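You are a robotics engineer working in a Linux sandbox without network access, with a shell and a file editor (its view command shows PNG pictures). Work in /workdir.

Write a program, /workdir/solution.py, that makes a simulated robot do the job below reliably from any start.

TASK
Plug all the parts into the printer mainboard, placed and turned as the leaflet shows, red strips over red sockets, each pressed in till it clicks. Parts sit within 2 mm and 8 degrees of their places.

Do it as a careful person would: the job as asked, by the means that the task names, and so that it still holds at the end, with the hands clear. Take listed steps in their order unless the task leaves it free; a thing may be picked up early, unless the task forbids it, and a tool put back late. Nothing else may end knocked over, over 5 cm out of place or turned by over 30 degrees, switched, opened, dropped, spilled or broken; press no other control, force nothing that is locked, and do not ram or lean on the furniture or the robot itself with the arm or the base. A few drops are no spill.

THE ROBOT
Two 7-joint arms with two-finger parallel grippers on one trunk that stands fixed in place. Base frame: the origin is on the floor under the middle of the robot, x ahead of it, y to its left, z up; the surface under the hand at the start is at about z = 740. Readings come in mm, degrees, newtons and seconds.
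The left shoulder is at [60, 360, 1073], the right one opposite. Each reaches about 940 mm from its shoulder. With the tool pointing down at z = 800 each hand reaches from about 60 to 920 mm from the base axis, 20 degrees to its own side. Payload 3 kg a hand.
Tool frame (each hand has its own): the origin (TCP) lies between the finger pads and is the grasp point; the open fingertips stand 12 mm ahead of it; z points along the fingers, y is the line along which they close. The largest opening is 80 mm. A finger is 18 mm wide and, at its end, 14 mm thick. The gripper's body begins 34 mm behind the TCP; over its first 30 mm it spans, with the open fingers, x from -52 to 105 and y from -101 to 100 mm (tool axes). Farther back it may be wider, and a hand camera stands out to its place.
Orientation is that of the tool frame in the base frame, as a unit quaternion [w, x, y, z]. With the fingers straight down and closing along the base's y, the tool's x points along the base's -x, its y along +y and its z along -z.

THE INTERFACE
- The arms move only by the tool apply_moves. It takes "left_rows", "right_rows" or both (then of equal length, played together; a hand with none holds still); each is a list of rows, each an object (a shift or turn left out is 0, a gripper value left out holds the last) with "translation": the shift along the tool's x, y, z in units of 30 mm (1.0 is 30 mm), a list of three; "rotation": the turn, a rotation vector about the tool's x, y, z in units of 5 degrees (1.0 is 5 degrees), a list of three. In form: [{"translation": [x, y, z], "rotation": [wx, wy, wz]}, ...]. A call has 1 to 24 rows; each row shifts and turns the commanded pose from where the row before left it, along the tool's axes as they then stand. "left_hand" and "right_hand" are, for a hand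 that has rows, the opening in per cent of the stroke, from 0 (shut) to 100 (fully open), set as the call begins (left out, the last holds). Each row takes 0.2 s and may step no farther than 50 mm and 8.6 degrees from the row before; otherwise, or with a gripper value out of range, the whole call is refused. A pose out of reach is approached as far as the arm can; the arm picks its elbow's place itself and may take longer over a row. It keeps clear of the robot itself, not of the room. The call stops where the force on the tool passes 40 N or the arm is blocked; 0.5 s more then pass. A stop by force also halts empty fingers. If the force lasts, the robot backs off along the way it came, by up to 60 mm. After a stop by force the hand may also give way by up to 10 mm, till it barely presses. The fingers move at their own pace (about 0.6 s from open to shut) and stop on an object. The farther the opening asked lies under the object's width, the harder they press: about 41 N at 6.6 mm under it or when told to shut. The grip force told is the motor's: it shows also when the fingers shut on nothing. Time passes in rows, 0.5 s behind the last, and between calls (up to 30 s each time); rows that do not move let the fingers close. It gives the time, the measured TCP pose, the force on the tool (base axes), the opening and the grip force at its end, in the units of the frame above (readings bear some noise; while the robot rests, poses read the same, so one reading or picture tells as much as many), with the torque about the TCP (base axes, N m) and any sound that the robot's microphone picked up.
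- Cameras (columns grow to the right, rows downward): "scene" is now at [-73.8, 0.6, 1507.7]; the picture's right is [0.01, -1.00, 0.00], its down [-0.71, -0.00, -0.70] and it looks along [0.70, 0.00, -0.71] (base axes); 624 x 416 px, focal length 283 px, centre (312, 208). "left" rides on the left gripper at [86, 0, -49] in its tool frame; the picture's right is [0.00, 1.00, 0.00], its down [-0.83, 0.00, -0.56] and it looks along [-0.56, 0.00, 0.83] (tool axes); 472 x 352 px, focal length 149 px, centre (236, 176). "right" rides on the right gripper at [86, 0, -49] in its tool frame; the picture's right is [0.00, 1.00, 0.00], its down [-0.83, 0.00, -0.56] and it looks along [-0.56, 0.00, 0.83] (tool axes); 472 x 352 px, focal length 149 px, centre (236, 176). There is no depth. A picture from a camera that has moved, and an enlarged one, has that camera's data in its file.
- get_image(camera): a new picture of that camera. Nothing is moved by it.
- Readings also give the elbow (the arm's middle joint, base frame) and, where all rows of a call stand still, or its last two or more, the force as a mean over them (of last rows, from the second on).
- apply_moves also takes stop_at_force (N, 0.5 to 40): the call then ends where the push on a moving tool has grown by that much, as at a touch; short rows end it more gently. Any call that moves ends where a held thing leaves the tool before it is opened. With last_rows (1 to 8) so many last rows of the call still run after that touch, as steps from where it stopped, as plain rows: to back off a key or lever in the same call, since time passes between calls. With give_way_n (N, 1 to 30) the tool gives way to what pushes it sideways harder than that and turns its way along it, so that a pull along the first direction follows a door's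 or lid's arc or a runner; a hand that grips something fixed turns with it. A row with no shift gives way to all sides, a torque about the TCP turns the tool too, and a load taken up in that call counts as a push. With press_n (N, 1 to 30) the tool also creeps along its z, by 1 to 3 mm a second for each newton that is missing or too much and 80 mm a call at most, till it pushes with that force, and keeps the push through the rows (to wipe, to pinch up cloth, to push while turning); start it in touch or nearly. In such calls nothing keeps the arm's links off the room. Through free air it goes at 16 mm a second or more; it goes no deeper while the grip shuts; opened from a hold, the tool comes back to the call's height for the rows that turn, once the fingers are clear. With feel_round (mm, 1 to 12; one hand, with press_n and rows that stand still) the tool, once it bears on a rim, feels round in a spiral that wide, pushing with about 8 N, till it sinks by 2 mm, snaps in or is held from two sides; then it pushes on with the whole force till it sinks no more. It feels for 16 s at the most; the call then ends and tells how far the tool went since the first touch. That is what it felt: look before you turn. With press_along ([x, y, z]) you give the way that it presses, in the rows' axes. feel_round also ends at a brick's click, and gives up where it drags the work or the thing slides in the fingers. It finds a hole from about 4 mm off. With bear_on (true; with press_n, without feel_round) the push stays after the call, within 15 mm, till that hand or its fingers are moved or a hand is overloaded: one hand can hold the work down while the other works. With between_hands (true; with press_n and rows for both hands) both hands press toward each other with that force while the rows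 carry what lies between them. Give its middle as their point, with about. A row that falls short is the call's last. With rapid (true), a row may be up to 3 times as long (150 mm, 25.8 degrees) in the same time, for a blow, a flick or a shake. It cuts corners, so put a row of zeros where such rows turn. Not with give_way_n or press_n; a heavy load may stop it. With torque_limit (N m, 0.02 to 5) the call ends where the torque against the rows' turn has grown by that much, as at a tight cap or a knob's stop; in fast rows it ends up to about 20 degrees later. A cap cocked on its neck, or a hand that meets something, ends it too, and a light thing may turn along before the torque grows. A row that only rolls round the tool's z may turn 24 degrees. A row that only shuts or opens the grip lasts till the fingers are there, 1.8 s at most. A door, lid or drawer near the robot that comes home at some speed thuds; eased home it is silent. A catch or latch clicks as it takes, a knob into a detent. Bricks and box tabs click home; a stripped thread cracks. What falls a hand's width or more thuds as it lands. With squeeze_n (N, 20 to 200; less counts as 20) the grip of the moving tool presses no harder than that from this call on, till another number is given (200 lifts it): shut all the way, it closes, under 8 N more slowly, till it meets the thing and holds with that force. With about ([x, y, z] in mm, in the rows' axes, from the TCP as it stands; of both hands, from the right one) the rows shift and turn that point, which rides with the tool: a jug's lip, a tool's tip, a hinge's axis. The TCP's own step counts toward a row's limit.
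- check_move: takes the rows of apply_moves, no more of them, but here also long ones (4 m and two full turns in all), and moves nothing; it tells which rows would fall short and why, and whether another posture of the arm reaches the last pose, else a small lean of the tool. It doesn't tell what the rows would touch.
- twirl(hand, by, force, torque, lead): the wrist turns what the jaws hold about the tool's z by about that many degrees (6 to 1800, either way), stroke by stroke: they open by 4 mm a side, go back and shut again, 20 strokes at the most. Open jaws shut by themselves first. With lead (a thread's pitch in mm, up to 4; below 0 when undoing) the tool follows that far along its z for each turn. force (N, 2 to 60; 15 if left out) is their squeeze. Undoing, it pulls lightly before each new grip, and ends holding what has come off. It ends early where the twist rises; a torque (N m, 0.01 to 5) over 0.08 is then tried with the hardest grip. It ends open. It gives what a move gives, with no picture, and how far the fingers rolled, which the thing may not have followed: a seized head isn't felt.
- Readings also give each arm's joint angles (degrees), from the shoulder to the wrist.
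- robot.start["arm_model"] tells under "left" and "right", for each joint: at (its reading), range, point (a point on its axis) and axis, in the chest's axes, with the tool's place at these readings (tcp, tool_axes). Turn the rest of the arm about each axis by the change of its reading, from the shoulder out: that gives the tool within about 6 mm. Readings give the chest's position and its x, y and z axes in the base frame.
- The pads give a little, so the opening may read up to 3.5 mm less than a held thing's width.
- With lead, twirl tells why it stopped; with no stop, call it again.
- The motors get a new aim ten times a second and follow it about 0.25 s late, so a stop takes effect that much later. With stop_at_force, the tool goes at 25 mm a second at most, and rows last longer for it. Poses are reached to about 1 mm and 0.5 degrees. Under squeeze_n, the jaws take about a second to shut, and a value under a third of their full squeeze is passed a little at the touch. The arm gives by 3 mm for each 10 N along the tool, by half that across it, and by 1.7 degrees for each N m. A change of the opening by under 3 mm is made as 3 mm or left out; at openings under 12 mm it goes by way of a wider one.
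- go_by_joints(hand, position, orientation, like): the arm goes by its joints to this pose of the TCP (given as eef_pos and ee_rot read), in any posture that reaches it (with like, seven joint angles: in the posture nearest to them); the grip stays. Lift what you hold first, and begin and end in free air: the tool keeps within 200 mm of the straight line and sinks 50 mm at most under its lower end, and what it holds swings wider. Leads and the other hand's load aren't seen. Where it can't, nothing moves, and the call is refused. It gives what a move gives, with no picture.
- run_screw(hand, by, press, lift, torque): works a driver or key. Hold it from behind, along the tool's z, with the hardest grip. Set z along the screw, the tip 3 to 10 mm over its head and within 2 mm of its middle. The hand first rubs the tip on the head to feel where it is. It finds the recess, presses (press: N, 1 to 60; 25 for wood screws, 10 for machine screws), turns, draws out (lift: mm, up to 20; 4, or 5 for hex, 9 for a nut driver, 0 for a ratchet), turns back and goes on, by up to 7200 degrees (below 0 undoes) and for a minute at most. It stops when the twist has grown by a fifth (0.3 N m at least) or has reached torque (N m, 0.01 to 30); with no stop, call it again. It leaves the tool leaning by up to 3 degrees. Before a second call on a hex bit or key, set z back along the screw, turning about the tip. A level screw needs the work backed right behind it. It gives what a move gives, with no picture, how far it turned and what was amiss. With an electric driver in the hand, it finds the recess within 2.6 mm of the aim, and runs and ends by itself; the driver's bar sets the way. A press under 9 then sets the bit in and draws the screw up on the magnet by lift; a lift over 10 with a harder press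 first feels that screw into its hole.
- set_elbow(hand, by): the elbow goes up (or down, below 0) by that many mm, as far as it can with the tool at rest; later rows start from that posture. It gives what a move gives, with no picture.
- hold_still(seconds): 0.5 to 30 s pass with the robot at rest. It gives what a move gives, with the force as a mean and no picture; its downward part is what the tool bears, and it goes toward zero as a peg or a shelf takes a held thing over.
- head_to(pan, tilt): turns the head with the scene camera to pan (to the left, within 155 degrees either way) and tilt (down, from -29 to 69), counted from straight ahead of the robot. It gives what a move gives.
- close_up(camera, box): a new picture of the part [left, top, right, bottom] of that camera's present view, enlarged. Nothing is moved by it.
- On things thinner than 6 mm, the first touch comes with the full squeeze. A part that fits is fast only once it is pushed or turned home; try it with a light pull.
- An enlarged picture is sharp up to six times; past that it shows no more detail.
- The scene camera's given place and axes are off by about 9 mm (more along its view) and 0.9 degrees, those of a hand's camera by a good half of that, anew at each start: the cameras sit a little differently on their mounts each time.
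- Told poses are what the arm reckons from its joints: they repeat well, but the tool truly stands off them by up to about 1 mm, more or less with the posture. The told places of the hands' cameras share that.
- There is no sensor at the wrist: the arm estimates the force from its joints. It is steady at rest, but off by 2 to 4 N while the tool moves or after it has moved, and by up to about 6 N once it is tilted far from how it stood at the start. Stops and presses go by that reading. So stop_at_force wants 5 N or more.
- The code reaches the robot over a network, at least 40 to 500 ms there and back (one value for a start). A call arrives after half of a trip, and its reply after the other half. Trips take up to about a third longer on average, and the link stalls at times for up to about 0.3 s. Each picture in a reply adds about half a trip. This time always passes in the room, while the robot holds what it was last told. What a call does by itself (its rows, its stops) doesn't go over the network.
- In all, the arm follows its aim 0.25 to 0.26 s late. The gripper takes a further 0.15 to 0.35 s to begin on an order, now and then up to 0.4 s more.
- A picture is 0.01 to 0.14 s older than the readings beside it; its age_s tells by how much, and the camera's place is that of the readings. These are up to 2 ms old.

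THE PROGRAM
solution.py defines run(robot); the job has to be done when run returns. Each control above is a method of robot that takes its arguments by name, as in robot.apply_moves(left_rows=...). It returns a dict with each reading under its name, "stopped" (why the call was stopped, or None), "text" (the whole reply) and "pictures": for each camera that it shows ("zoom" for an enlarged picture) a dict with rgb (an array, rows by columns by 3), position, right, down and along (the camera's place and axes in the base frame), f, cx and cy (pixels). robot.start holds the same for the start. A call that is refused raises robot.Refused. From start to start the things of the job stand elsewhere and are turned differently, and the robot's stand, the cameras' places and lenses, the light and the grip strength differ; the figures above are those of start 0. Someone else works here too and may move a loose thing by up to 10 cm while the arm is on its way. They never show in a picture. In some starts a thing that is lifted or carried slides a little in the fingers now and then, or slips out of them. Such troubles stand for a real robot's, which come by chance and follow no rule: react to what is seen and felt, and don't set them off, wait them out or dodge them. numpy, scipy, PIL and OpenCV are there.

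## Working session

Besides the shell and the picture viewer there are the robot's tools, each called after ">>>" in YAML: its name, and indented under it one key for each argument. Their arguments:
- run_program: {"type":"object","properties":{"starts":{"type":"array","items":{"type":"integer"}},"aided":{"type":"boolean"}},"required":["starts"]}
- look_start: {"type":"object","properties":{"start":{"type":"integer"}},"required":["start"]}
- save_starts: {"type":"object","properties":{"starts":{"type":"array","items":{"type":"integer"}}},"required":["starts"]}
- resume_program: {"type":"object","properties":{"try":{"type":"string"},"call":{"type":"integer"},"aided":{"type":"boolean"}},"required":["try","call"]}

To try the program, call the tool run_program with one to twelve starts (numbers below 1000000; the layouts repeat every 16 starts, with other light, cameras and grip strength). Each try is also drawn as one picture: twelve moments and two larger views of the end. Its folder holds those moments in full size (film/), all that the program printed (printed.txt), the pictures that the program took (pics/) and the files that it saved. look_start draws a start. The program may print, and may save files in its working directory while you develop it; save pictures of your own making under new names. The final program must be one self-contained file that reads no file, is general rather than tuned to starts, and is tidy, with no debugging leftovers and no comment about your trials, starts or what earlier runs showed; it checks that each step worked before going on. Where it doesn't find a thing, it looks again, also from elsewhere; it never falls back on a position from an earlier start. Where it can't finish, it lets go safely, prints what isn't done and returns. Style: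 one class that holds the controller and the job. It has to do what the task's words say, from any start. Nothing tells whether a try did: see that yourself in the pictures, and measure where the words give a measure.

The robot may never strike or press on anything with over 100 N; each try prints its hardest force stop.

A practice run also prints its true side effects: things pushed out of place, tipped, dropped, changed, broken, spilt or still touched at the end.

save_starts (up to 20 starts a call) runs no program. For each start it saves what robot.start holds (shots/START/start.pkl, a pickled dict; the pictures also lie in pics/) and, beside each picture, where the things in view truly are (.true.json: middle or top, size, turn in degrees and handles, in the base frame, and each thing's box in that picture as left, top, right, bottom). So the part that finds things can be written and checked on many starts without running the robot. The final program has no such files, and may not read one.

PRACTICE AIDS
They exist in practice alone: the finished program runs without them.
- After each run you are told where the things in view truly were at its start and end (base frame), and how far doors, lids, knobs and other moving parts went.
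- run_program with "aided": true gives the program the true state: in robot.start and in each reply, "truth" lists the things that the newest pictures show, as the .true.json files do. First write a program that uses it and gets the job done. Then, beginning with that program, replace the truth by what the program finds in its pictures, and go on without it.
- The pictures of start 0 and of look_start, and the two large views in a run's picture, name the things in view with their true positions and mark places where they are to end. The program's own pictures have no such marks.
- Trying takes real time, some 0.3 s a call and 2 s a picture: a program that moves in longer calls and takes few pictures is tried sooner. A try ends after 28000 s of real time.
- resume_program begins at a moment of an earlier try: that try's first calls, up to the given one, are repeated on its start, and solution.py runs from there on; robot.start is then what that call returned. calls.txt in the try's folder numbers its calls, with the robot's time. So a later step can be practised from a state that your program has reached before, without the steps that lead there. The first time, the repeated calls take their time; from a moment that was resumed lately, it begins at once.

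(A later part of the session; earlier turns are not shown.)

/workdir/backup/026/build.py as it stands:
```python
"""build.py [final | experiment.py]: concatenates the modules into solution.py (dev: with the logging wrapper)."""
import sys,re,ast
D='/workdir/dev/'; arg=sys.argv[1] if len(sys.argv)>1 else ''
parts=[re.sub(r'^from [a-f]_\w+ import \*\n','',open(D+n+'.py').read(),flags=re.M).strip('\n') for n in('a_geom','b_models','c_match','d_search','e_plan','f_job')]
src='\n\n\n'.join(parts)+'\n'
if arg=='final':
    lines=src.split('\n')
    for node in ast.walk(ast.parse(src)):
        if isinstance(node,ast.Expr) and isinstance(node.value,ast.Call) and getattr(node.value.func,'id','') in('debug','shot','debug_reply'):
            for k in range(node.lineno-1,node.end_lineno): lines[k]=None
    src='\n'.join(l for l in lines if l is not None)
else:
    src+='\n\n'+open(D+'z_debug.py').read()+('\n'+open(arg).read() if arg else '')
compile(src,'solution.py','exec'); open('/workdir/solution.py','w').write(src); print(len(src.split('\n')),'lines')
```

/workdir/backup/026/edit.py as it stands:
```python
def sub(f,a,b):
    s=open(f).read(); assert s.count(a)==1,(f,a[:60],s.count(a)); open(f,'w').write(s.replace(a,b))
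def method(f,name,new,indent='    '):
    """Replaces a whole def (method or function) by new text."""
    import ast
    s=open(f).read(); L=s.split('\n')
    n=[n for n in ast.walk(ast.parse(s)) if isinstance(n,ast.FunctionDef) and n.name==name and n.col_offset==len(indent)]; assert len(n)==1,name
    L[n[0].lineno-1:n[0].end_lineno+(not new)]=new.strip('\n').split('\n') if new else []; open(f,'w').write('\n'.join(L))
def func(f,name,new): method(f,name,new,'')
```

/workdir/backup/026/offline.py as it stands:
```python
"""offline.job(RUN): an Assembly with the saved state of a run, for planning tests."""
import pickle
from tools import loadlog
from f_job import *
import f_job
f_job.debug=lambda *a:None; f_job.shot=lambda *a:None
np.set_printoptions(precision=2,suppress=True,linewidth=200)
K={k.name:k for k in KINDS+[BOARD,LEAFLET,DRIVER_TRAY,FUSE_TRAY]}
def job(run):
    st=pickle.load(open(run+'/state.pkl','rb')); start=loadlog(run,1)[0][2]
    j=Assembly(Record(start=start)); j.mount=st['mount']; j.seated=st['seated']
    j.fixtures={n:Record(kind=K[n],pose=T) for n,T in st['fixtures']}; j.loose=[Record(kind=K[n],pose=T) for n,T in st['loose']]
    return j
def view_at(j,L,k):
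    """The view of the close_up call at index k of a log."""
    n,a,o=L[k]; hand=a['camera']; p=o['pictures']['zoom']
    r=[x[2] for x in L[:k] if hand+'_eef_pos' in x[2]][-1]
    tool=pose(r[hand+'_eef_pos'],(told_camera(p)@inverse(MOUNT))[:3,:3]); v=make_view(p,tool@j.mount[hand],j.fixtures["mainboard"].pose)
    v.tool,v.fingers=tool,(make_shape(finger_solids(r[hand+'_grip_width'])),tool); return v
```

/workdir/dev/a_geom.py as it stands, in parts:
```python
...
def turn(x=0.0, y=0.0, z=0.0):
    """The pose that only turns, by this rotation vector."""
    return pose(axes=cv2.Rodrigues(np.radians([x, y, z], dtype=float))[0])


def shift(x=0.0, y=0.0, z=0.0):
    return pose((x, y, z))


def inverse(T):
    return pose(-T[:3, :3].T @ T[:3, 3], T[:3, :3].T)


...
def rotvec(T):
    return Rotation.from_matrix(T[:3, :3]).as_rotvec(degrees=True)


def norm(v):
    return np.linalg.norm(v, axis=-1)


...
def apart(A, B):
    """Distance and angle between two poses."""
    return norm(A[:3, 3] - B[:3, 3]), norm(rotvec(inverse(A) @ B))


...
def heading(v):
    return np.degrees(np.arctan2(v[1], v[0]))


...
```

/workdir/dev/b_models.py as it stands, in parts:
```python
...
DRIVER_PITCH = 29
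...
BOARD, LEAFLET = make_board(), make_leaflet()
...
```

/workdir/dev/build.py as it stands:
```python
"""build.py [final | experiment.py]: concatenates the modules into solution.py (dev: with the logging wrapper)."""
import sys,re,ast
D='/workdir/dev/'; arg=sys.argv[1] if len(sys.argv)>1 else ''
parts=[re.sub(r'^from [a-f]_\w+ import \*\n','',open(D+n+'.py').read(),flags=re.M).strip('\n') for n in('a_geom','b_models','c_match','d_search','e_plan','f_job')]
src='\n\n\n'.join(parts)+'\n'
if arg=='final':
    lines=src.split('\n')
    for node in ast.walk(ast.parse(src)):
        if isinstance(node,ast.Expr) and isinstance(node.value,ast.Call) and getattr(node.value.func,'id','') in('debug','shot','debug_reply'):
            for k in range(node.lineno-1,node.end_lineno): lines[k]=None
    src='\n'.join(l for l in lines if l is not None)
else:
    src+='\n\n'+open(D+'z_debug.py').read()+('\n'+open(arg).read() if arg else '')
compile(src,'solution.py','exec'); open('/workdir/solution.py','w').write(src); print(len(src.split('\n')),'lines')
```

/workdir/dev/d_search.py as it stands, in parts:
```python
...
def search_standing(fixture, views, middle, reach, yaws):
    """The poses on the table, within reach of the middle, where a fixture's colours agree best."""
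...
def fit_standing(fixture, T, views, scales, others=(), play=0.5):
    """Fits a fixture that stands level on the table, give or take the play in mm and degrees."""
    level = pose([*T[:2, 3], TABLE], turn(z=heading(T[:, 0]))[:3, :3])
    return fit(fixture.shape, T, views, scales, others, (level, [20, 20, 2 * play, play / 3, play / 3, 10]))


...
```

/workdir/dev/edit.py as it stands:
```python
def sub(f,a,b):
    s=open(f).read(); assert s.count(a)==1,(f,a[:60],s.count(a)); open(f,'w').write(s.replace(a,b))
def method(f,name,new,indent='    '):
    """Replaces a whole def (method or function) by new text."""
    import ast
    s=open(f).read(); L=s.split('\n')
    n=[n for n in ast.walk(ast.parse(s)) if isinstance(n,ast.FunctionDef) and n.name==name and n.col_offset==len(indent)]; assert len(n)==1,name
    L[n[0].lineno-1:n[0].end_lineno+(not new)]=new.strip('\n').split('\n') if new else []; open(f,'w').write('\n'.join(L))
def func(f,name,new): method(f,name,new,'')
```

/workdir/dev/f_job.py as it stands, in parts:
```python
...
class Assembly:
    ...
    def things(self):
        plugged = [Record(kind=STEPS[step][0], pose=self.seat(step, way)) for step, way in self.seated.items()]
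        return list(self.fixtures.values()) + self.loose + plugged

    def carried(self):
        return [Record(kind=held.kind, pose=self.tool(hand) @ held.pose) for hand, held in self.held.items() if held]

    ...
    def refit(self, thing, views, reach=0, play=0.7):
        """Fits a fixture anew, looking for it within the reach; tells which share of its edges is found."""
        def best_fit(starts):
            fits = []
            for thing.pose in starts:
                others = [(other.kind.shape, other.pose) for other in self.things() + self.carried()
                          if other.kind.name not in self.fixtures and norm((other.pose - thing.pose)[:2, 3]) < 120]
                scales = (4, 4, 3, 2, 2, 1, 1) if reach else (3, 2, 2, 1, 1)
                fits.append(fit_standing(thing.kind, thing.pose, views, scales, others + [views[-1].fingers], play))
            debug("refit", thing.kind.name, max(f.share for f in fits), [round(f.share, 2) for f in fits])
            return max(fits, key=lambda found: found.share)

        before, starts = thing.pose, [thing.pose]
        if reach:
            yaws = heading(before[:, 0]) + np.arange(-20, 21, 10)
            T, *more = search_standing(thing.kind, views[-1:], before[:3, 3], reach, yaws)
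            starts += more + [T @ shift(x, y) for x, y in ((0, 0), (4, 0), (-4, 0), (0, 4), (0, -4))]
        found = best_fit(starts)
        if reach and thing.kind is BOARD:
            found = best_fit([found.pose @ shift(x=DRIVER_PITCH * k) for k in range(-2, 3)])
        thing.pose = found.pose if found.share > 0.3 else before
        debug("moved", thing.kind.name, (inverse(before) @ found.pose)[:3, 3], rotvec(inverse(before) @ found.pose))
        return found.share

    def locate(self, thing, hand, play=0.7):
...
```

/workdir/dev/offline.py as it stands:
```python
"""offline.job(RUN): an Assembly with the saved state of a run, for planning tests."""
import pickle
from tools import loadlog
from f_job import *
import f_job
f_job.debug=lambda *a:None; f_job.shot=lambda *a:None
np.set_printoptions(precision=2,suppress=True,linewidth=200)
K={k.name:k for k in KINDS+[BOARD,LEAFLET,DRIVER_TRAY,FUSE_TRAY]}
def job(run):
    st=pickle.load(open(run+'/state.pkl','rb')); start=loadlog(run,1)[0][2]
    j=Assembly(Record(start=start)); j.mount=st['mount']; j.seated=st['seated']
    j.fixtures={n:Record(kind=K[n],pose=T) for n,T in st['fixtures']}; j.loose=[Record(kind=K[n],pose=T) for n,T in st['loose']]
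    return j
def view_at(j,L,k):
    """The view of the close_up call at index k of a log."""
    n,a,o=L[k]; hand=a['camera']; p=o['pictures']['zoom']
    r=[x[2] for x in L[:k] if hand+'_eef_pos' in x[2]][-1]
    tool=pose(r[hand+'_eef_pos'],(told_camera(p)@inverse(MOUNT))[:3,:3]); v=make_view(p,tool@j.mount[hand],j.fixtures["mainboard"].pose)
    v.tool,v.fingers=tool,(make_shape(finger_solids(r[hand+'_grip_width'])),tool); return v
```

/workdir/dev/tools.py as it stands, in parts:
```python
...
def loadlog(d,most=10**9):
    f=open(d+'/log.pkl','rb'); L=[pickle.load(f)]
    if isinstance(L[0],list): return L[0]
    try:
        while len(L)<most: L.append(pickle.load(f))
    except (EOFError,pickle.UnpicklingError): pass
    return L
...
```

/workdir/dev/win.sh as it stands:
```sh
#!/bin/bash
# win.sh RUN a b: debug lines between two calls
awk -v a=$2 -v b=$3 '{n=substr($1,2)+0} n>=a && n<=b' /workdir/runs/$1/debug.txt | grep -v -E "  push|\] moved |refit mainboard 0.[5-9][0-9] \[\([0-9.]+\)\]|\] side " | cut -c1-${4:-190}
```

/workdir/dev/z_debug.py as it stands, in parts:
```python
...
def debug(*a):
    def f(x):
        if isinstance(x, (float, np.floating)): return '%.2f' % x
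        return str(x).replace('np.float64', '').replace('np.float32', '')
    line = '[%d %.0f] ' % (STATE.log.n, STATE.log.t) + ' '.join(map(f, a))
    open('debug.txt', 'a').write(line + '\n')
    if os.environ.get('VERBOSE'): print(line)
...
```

View /tmp/m.png

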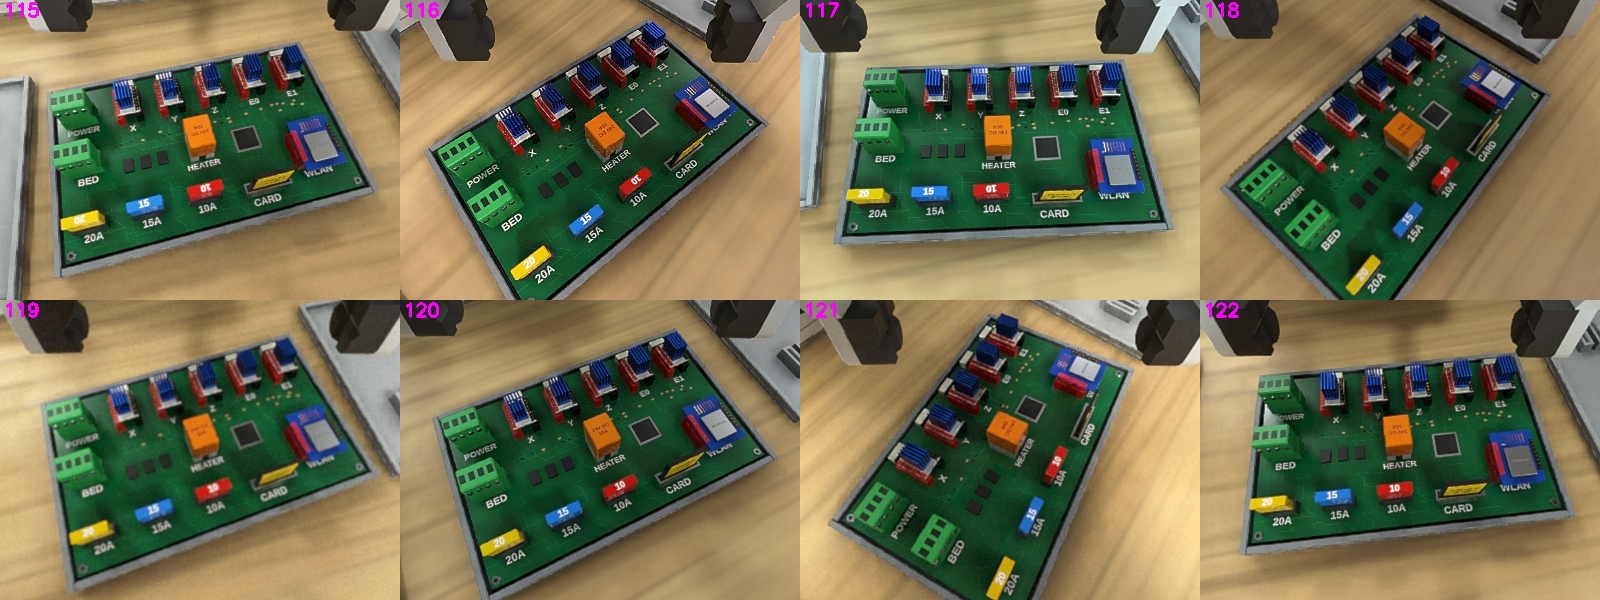

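```bash
cd /workdir && grep -n -A48 "PLUG memory card" runs/026_start119/debug.txt | sed 's/np.float64//g' | grep -E "push|REPLY|OFFSET|ERROR|SITS" | cut -c1-210 | head -48; echo; sed -n 1,24p runs/026_start121/debug.txt | sed 's/np.float64//g' | cut -c1-190; echo; bash dev/win.sh 026_start122 305 340 | cut -c1-200 | head -30
```

```text
651-[1065 1527]   push 14.92 [0. 0. 0.]
652-[1066 1528]   push 12.72 [-0.1 -0.7  1.7]
653-[1067 1528]   push 11.92 [ 0.1 -0.2  2.8]
654-[1068 1529]   push 10.02 [ 1.5 -0.3  2.3]
655-[1069 1530]   push 9.22 [ 1.  -0.5  4. ]
656-[1070 1531]   push 8.72 [0.  0.1 5.7]
657-[1071 1532]   push 7.92 [-0.5  1.   8. ]
658-[1072 1533]   push 7.42 [0.3 1.  9.5]
659-[1073 1534]   push 6.52 [-0.2  1.  10.9]
660-[1074 1534]   push 6.52 [-0.1 -0.3 12.1]
661-[1075 1535]   push 6.52 [-1.5  0.5 16. ]
662-[1076 1536]   push 6.52 [-3.6  1.8 20.8]
663-[1077 1537]   push 6.52 [-3.7  2.4 22.6]
664-[1078 1538]   push 6.52 [-4.8  2.7 24.6]
665-[1079 1539]   push 5.52 [-3.6  2.2 27. ]
666-[1080 1540]   push 5.52 [-3.8  0.8 29.6]
667-[1080 1540] pushed False 5.52 [-3.8  0.8 29.6]
668-[1081 1540] ERROR memory card [0.44 1.01 5.53] (0, 0)
675-[1085 1540] OFFSET [-0.99  0.81  5.81]
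676-[1085 1540]   push 5.80 [0. 0. 0.]
677-[1086 1551]   push 5.90 [-0.4  0.7  2.1]
678-[1087 1552]   push 5.90 [-1.9  1.5  6.3]
679-[1088 1552]   push 5.90 [-2.8  2.   8.5]
680-[1089 1553]   push 5.90 [-4.3  3.1 12.5]
681-[1090 1554]   push 5.90 [-3.1  3.3 14.3]
682-[1091 1555]   push 5.80 [-4.3  4.5 18.1]
683-[1092 1556]   push 5.80 [-4.4  2.5 20. ]
684-[1093 1557]   push 5.80 [-3.6  3.  23.4]
685-[1094 1558]   push 5.80 [-4.3  3.6 25.5]
686-[1095 1558]   push 5.40 [-5.4  3.8 27.8]
687-[1096 1559]   push 5.10 [-4.2  2.7 30.3]
688-[1097 1560]   push 2.90 [-2.5  0.  27.4]

[3 2] fingers left 0.56 [ 7.46 -6.22 -0.57] [-0.12  0.    0.06]
[4 2] fingers right 0.50 [-0.45  0.1  -6.47] [-0.17  0.    0.07]
[7 5] rough [(array([595., -10.]), -81), (array([783., -13.]), -89), (array([626., 241.]), -89), (array([ 623., -242.]), -99)]
[10 13] refit mainboard 0.67 [(0.67), (0.12), (0.15), (0.67), (0.45), (0.67), (0.67), (0.67)]
[10 13] refit mainboard 0.67 [(0.24), (0.34), (0.67), (0.29), (0.17)]
[10 13] moved mainboard [-0.56  0.61 -0.01] [0.46 0.1  0.32]
[10 13] levelled right [594.97 -10.01 739.96] [  0.    -0.   -81.05] [-0.1   0.46 -0.02]
[13 22] refit mainboard 0.69 [(0.69), (0.11), (0.1), (0.69), (0.69), (0.69), (0.69), (0.69)]
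[13 22] refit mainboard 0.69 [(0.23), (0.31), (0.69), (0.32), (0.19)]
[13 22] moved mainboard [ 0.22 -0.33 -0.06] [-0.28  0.29 -0.2 ]
[13 22] levelled left [595.36 -10.79 739.97] [ -0.     0.   -81.25] [ 0.02 -0.4   0.  ]
[15 27] refit leaflet 0.73 [(0.73), (0.15), (0.11), (0.73), (0.73), (0.73), (0.73), (0.73)]
[15 27] moved leaflet [-6.38 -1.89  1.05] [ 0.04  0.04 -1.61]
[17 30] refit fuse tray 0.39 [(0.39), (0.1), (0.19), (0.39), (0.39), (0.39), (0.39), (0.31)]
[17 30] moved fuse tray [ 3.78  2.42 -0.96] [-0.01 -0.03 -1.06]
[19 34] refit fuse tray 0.38 [(0.38), (0.14), (0.23), (0.38), (0.38), (0.38), (0.38), (0.32)]
[19 34] moved fuse tray [-2.95 -0.33  1.84] [0.01 0.02 0.03]
[21 38] refit fuse tray 0.33 [(0.33), (0.11), (0.09), (0.26), (0.26), (0.26), (0.26), (0.26)]
[21 38] moved fuse tray [ 1.55  0.36 -2.22] [ 0.01  0.09 -0.12]
[21 38] SETBACK advance Run the fuse tray isn't found
[25 46] rough [(array([596., -10.]), -81), (array([784., -14.]), -89), (array([626., 243.]), -92), (array([ 627., -243.]), -81)]
[28 54] refit mainboard 0.65 [(0.65), (0.15), (0.12), (0.65), (0.65), (0.65), (0.65), (0.65)]
[28 54] refit mainboard 0.65 [(0.15), (0.29), (0.65), (0.32), (0.14)]
[28 54] moved mainboard [ 0.92 -0.42 -0.28] [ 0.05 -0.02 -0.03]

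[305 417] in hand 1 stepper driver 0.63 13.00 [ 0.26 -0.02 -0.18] [ 0.12  2.99 -0.15] along -0.32
[305 417] PLUG stepper driver left 0 0 20
[307 422] elbow left -60.38 None
[311 428] short [('right', ((38.59205275593659), (5.812096653555673)), [30.2, 24.4, -1.2, 118.7, 12.6, 18.2, -17.7])]
[313 430] short [('right', ((38.60924920036757), (5.666415155772852)), [30.2, 24.4, -1.2, 118.7, 12.6, 18.2, -17.7])]
[315 431] short [('right', ((38.59205275593659), (5.812096653555673)), [30.2, 24.4, -1.2, 118.7, 12.6, 18.2, -17.7])]
[318 431] in hand 2 stepper driver 0.62 13.00 [ 0.47  0.03 -0.5 ] [-0.35 -1.37 -0.45] along -0.68
[322 434] in hand 2 stepper driver 0.59 13.00 [ 0.11 -0.01 -0.02] [-0.28  0.33 -0.13] along -0.10
[330 442] SETBACK advance Run an arm can't reach its goal
[334 450] UNWOUND left [-15.3, -4.9, -3.4, 132.3, -0.2, 52.4, 11.2] None
[335 454] PLUG stepper driver left 0 0 20
[337 457] refit mainboard 0.66 [(0.66), (0.1), (0.11), (0.66), (0.62), (0.64), (0.64), (0.66)]
[337 457] refit mainboard 0.66 [(0.13), (0.24), (0.66), (0.28), (0.19)]
```

```bash
cd /workdir && sed -n 25,40p runs/026_start121/debug.txt | sed 's/np.float64//g' | grep -E "tray" | cut -c1-170; grep -h -E "refit (fuse|driver) tray" runs/02[0-6]_*/debug.txt | awk '{print $6}' | sort -n | head -30 | tr '\n' ' '; echo; grep -h -E "refit leaflet" runs/02[0-6]_*/debug.txt | awk '{print $5}' | sort -n | head -20 | tr '\n' ' '; cat dev/shots.py; python3 dev/shots.py runs/026_start121 17 34
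```

```text
[32 62] refit fuse tray 0.61 [(0.61), (0.08), (0.1), (0.61), (0.61), (0.61), (0.39), (0.61)]
[32 62] moved fuse tray [ 2.79 -1.11 -0.72] [-0.02 -0.05  2.26]
[35 69] refit driver tray 0.68 [(0.2), (0.31), (0.11), (0.31), (0.36), (0.68), (0.45), (0.38)]
[35 69] moved driver tray [-2.53 -2.95 -0.12] [ -0.14   0.04 -10.71]
0.31 0.31 0.32 0.33 0.33 0.34 0.35 0.35 0.35 0.36 0.36 0.36 0.36 0.36 0.37 0.37 0.37 0.37 0.37 0.38 0.38 0.38 0.38 0.38 0.38 0.38 0.38 0.39 0.39 0.39 
0.64 0.66 0.67 0.67 0.67 0.67 0.68 0.68 0.68 0.68 0.68 0.68 0.69 0.69 0.69 0.69 0.69 0.69 0.70 0.70 """shots.py RUN from to: montage of the fit overlays between these calls -> /tmp/m.png"""
import sys; from tools import *
F=[f for f in sorted(glob.glob(sys.argv[1]+'/shots/*.jpg')) if int(sys.argv[2])<=int(f[-12:-8])<=int(sys.argv[3])][:24]
montage([cv2.imread(f) for f in F],6,'/tmp/m.png')
```

View /tmp/m.png

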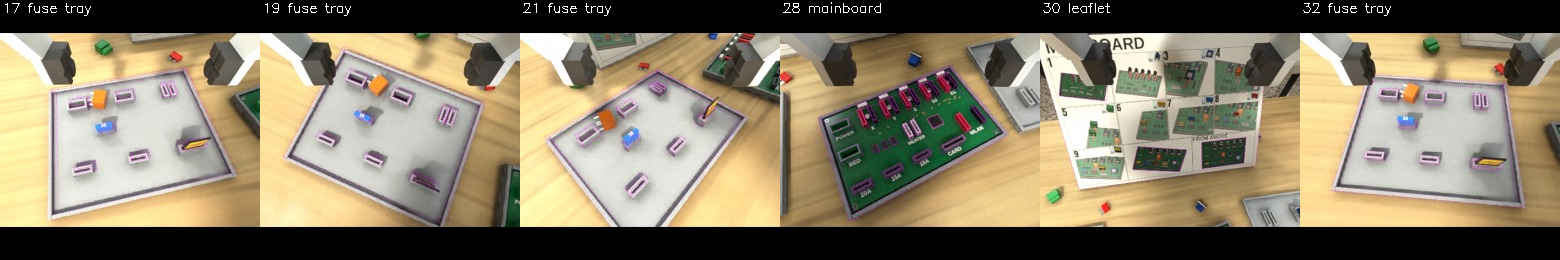

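```bash
cd /workdir/dev && PYTHONPATH=.:$PYTHONPATH python3 - <<'EOF'
from edit import *
sub('f_job.py','''            found = best_fit([found.pose @ shift(x=DRIVER_PITCH * k) for k in range(-2, 3)])
''','''            found = best_fit([found.pose @ shift(x=DRIVER_PITCH * k) for k in range(-2, 3)])
        if reach and 0.25 < found.share < 0.55:
            found = best_fit([found.pose @ shift(x, y) @ turn(z=yaw)
                              for x, y, yaw in itertools.product((0, -4, 4), (0, -4, 4), (0, -2, 2))])
''')
EOF
cat > t_tray.py <<'EOF'
import re,glob,time
from offline import *
for run in sorted(glob.glob('/workdir/runs/02[56]_*')):
    low=[(int(m[1]),m[2],float(m[3])) for l in open(run+'/debug.txt') for m in [re.match(r'\[(\d+) \d+\] refit (\w+ tray) (\S+)',l)] if m and float(m[3])<0.5]
    if not low: continue
    j=job(run); L=loadlog(run); j.seated={}; j.loose=[]
    for k,name,old in low[:3]:
        v=view_at(j,L,k-1); thing=j.fixtures[name]; keep=thing.pose; log=[]; f_job.debug=lambda *a: log.append(round(a[2],2)) if a[0]=='refit' else None
        t=time.time(); s=j.refit(thing,[v],120); print(run[-12:],k,name,old,[float(x) for x in log],np.round(apart(keep,thing.pose),1),'%.1fs'%(time.time()-t),flush=True); thing.pose=keep
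EOF
timeout 560 python3 t_tray.py 2>&1 | head -50
```

```text
025_start103 17 fuse tray 0.39 [0.39, 0.39] [6.  0.4] 3.2s
025_start108 17 fuse tray 0.4 [0.67] [0.4 0.4] 0.9s
025_start108 19 fuse tray 0.39 [0.39, 0.4] [4.5 0.4] 3.4s
025_start109 730 fuse tray 0.45 [0.43, 0.43] [0.4 0.1] 3.2s
025_start109 732 fuse tray 0.31 [0.34, 0.34] [7.9 0.1] 3.3s
025_start109 798 fuse tray 0.44 [0.41, 0.41] [0.1 0.1] 3.1s
025_start112 17 fuse tray 0.4 [0.64] [0.7 0. ] 0.8s
025_start112 22 driver tray 0.38 [0.68] [0.6 0.1] 1.2s
025_start113 600 driver tray 0.36 [0.36, 0.36] [4.6 0.2] 3.9s
025_start114 17 fuse tray 0.4 [0.4, 0.4] [4.9 0.6] 3.5s
026_start115 17 fuse tray 0.45 [0.45, 0.45] [5.4 0. ] 3.2s
026_start117 17 fuse tray 0.31 [0.26, 0.36] [5.3 0. ] 3.4s
026_start117 575 driver tray 0.48 [0.48, 0.48] [0. 0.] 4.2s
026_start119 17 fuse tray 0.35 [0.35, 0.67] [0.4 0. ] 3.6s
026_start120 176 fuse tray 0.38 [0.65] [1.3 0.2] 0.9s
026_start120 857 driver tray 0.42 [0.78] [0.8 0.1] 1.1s
026_start121 17 fuse tray 0.39 [0.39, 0.39] [4.4 0.1] 3.4s
026_start121 19 fuse tray 0.38 [0.38, 0.54] [0.2 0. ] 3.4s
026_start121 21 fuse tray 0.33 [0.48, 0.57] [0.5 0.1] 3.2s
026_start122 17 fuse tray 0.39 [0.67] [0.3 0. ] 0.9s
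026_start122 386 driver tray 0.4 [0.4, 0.42] [4.6 0.1] 4.1s
```

```bash
cd /workdir/dev && cat > t_tray2.py <<'EOF'
from offline import *
for run,k,name in (('025_start103',17,'fuse tray'),('025_start108',19,'fuse tray'),('025_start113',600,'driver tray'),('025_start114',17,'fuse tray'),('026_start115',17,'fuse tray'),('026_start117',17,'fuse tray'),('026_start121',17,'fuse tray'),('026_start122',386,'driver tray')):
    run='/workdir/runs/'+run; j=job(run); L=loadlog(run); j.seated={}; j.loose=[]; v=view_at(j,L,k-1); t=j.fixtures[name]; keep=t.pose
    out=[]
    for sc in ((4,4,3,2,2,1,1),(3,2,2,1,1),(2,2,1,1)):
        f=fit_standing(t.kind,keep,[v],sc,[v.fingers],0.7); out.append('%.2f %s'%(f.share,(inverse(keep)@f.pose)[:3,3].round(1)))
    print(run[-12:],k,out)
EOF
python3 t_tray2.py
```

```text
025_start103 17 ['0.39 [-0.9 -6.   0.1]', '0.65 [-4.6 -2.3 -0.1]', '0.65 [-4.6 -2.3 -0.1]']
025_start108 19 ['0.34 [-0.3 -1.2  1.5]', '0.34 [-0.3 -1.2  1.5]', '0.61 [0.1 0.7 0.1]']
025_start113 600 ['0.36 [-0.1 -3.6  0.1]', '0.76 [-0.1  0.1  0. ]', '0.76 [-0.1  0.1  0. ]']
025_start114 17 ['0.40 [ 0.7 -4.9  0.4]', '0.68 [-2.4 -1.1  0.4]', '0.68 [-2.4 -1.1  0.4]']
026_start115 17 ['0.45 [ 3.8 -3.8  0.5]', '0.68 [0.1 0.  0.3]', '0.68 [0.1 0.  0.3]']
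026_start117 17 ['0.26 [-0.2 -3.6  0.5]', '0.65 [ 0.2  0.2 -0. ]', '0.65 [ 0.2  0.2 -0. ]']
026_start121 17 ['0.31 [-0.3 -4.3  0.5]', '0.67 [-0.1 -0.4 -0.1]', '0.67 [-0.1 -0.4 -0.1]']
026_start122 386 ['0.40 [ 2.6 -3.6  1.6]', '0.75 [-0.3  0.3 -0.2]', '0.75 [-0.3  0.3 -0.2]']
```

```bash
cd /workdir/dev && PYTHONPATH=.:$PYTHONPATH python3 - <<'EOF'
from edit import *
method('f_job.py','refit','''    def refit(self, thing, views, reach=0, play=0.7):
        """Fits a fixture anew, looking for it within the reach; tells which share of its edges is found.

        The board looks much the same one socket farther on, and a tray one wall's thickness farther on.
        """
        def best_fit(starts, scales):
            fits = []
            for thing.pose in starts:
                others = [(other.kind.shape, other.pose) for other in self.things() + self.carried()
                          if other.kind.name not in self.fixtures and norm((other.pose - thing.pose)[:2, 3]) < 120]
                fits.append(fit_standing(thing.kind, thing.pose, views, scales, others + [views[-1].fingers], play))
            debug("refit", thing.kind.name, max(f.share for f in fits), [round(f.share, 2) for f in fits][:8])
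            return max(fits, key=lambda found: found.share)

        before, wide = thing.pose, (4, 4, 3, 2, 2, 1, 1)
        if reach:
            yaws = heading(before[:, 0]) + np.arange(-20, 21, 10)
            T, *more = search_standing(thing.kind, views[-1:], before[:3, 3], reach, yaws)
            near = [T @ shift(x, y) for x, y in ((0, 0), (4, 0), (-4, 0), (0, 4), (0, -4))]
            found = best_fit([before] + more + near, wide)
            if thing.kind is BOARD:
                found = best_fit([found.pose @ shift(x=DRIVER_PITCH * k) for k in range(-2, 3)], wide)
            elif found.share < 0.55:
                found = best_fit([found.pose @ shift(x, y) for x in (0, -4, 4) for y in (0, -4, 4)], (2, 2, 1, 1))
        else:
            found = best_fit([before], (3, 2, 2, 1, 1))
        thing.pose = found.pose if found.share > 0.3 else before
        debug("moved", thing.kind.name, (inverse(before) @ found.pose)[:3, 3], rotvec(inverse(before) @ found.pose))
        return found.share
''')
EOF
grep -n -B3 -A3 "def locate" f_job.py | head -12; timeout 560 python3 t_tray.py 2>&1 | head -50
```

```text
330-        debug("moved", thing.kind.name, (inverse(before) @ found.pose)[:3, 3], rotvec(inverse(before) @ found.pose))
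331-        return found.share
332-
333:    def locate(self, thing, hand, play=0.7):
334-        """Fits a fixture in a picture of its own, from another side if need be; gives that picture."""
335-        middle, distance, slant = ((0, 60, 100), 340, 42) if thing.kind is LEAFLET else ((0, 0, 0), 200, 24)
336-        for flatter, yaw, enough in ((0, 0, 0.45), (-14, 35, 0.4), (12, -35, 0.35)):
025_start103 17 fuse tray 0.39 [0.39, 0.65] [5.1 0.4] 1.6s
025_start108 17 fuse tray 0.4 [0.67] [0.4 0.4] 0.9s
025_start108 19 fuse tray 0.39 [0.39, 0.61] [0.7 0.3] 1.5s
025_start109 730 fuse tray 0.45 [0.43, 0.71] [5.3 0. ] 1.5s
025_start109 732 fuse tray 0.31 [0.34, 0.4] [6.9 0.1] 1.4s
025_start109 798 fuse tray 0.44 [0.41, 0.62] [5.2 0. ] 1.5s
025_start112 17 fuse tray 0.4 [0.64] [0.7 0. ] 0.9s
025_start112 22 driver tray 0.38 [0.68] [0.6 0.1] 1.3s
025_start113 600 driver tray 0.36 [0.36, 0.76] [0.2 0.1] 1.8s
025_start114 17 fuse tray 0.4 [0.4, 0.68] [2.7 0.6] 1.6s
026_start115 17 fuse tray 0.45 [0.45, 0.68] [0.3 0. ] 1.4s
026_start117 17 fuse tray 0.31 [0.26, 0.65] [0.3 0.1] 1.5s
026_start117 575 driver tray 0.48 [0.48, 0.78] [4.8 0.2] 1.8s
026_start119 17 fuse tray 0.35 [0.35, 0.67] [0.4 0. ] 1.5s
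026_start120 176 fuse tray 0.38 [0.65] [1.3 0.2] 1.0s
026_start120 857 driver tray 0.42 [0.78] [0.8 0.1] 1.1s
026_start121 17 fuse tray 0.39 [0.39, 0.67] [0.4 0. ] 1.4s
026_start121 19 fuse tray 0.38 [0.38, 0.54] [0.2 0. ] 1.5s
026_start121 21 fuse tray 0.33 [0.48, 0.66] [0.5 0.1] 1.4s
026_start122 17 fuse tray 0.39 [0.67] [0.3 0. ] 0.9s
026_start122 386 driver tray 0.4 [0.4, 0.75] [0.5 0.1] 1.8s
```

```bash
cd /workdir && python3 dev/build.py final && mkdir -p backup/final1 && cp dev/*.py solution.py backup/final1/ && awk 'length>120{print FNR": "$0}' solution.py; grep -n -i -E "debug|shot\(|open\(|pickle|truth|import |print\(|sleep|trial|start [0-9]" solution.py; grep -c "^class " solution.py; python3 -c "
import time; t=time.time(); import importlib.util as u; s=u.spec_from_file_location('s','solution.py'); m=u.module_from_spec(s); s.loader.exec_module(m); print('import ok',round(time.time()-t,1))"; md5sum solution.py; tail -48 solution.py
```

```text
2030 lines
5:import itertools
6:from types import SimpleNamespace as Record
8:import cv2
9:import numpy as np
10:from scipy.ndimage import gaussian_filter1d
11:from scipy.spatial import ConvexHull
12:from scipy.spatial.transform import Rotation
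2021:            print("The hands aren't clear.")
2023:            print(f"Not plugged in: {', '.join(missing)}. The last setback: {self.trouble}.")
2025:            print("All parts are plugged in." if checked else "All parts were plugged in, but the last check failed.")
1
import ok 0.9
bf8fa52c5199789f8f3d0edbf6552be0  solution.py
        """Runs an action, after backing off if the one before went wrong; tells whether it ran to its end."""
        try:
            if not self.clear:
                self.back_off()
            action(*arguments)
            self.clear = True
        except (RuntimeError, ValueError, self.robot.Refused) as setback:
            self.setbacks, self.trouble, self.clear = self.setbacks + 1, str(setback), False
        return self.clear

    def work(self):
        """Does the open steps in the leaflet's order; a kind of part that goes wrong too often is left for later."""
        patience = {kind.name: 30 + 10 * sum(own is kind for own, _ in STEPS) for kind in KINDS}
        while True:
            while self.doubted and not any(self.held.values()):
                step = self.doubted.pop()
                self.expect(STEPS[step][0], apply(self.seat(step), STEPS[step][0].middle))
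                del self.seated[step]
            kind = next((kind for kind in KINDS if self.open_steps(kind) and patience[kind.name] > 0), None)
            if not kind:
                return
            patience[kind.name] -= 1 if self.attempt(self.advance, kind) else 4

    def let_go(self):
        """Sets down what the hands still hold, and takes them clear."""
        for hand in HANDS:
            if self.held[hand]:
                self.put_down(hand)
        self.park_both()

    def run(self):
        for _ in range(3):
            self.work()
            checked = self.attempt(self.let_go) and self.attempt(self.check_all)
            done = set(self.seated) - self.doubted
            missing = [kind.name for step, (kind, _) in enumerate(STEPS) if step not in done]
            if checked and not missing:
                break
        if not any(self.attempt(self.let_go) for _ in range(3)):
            print("The hands aren't clear.")
        if missing:
            print(f"Not plugged in: {', '.join(missing)}. The last setback: {self.trouble}.")
        else:
            print("All parts are plugged in." if checked else "All parts were plugged in, but the last check failed.")


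def run(robot):
    Assembly(robot).run()
```

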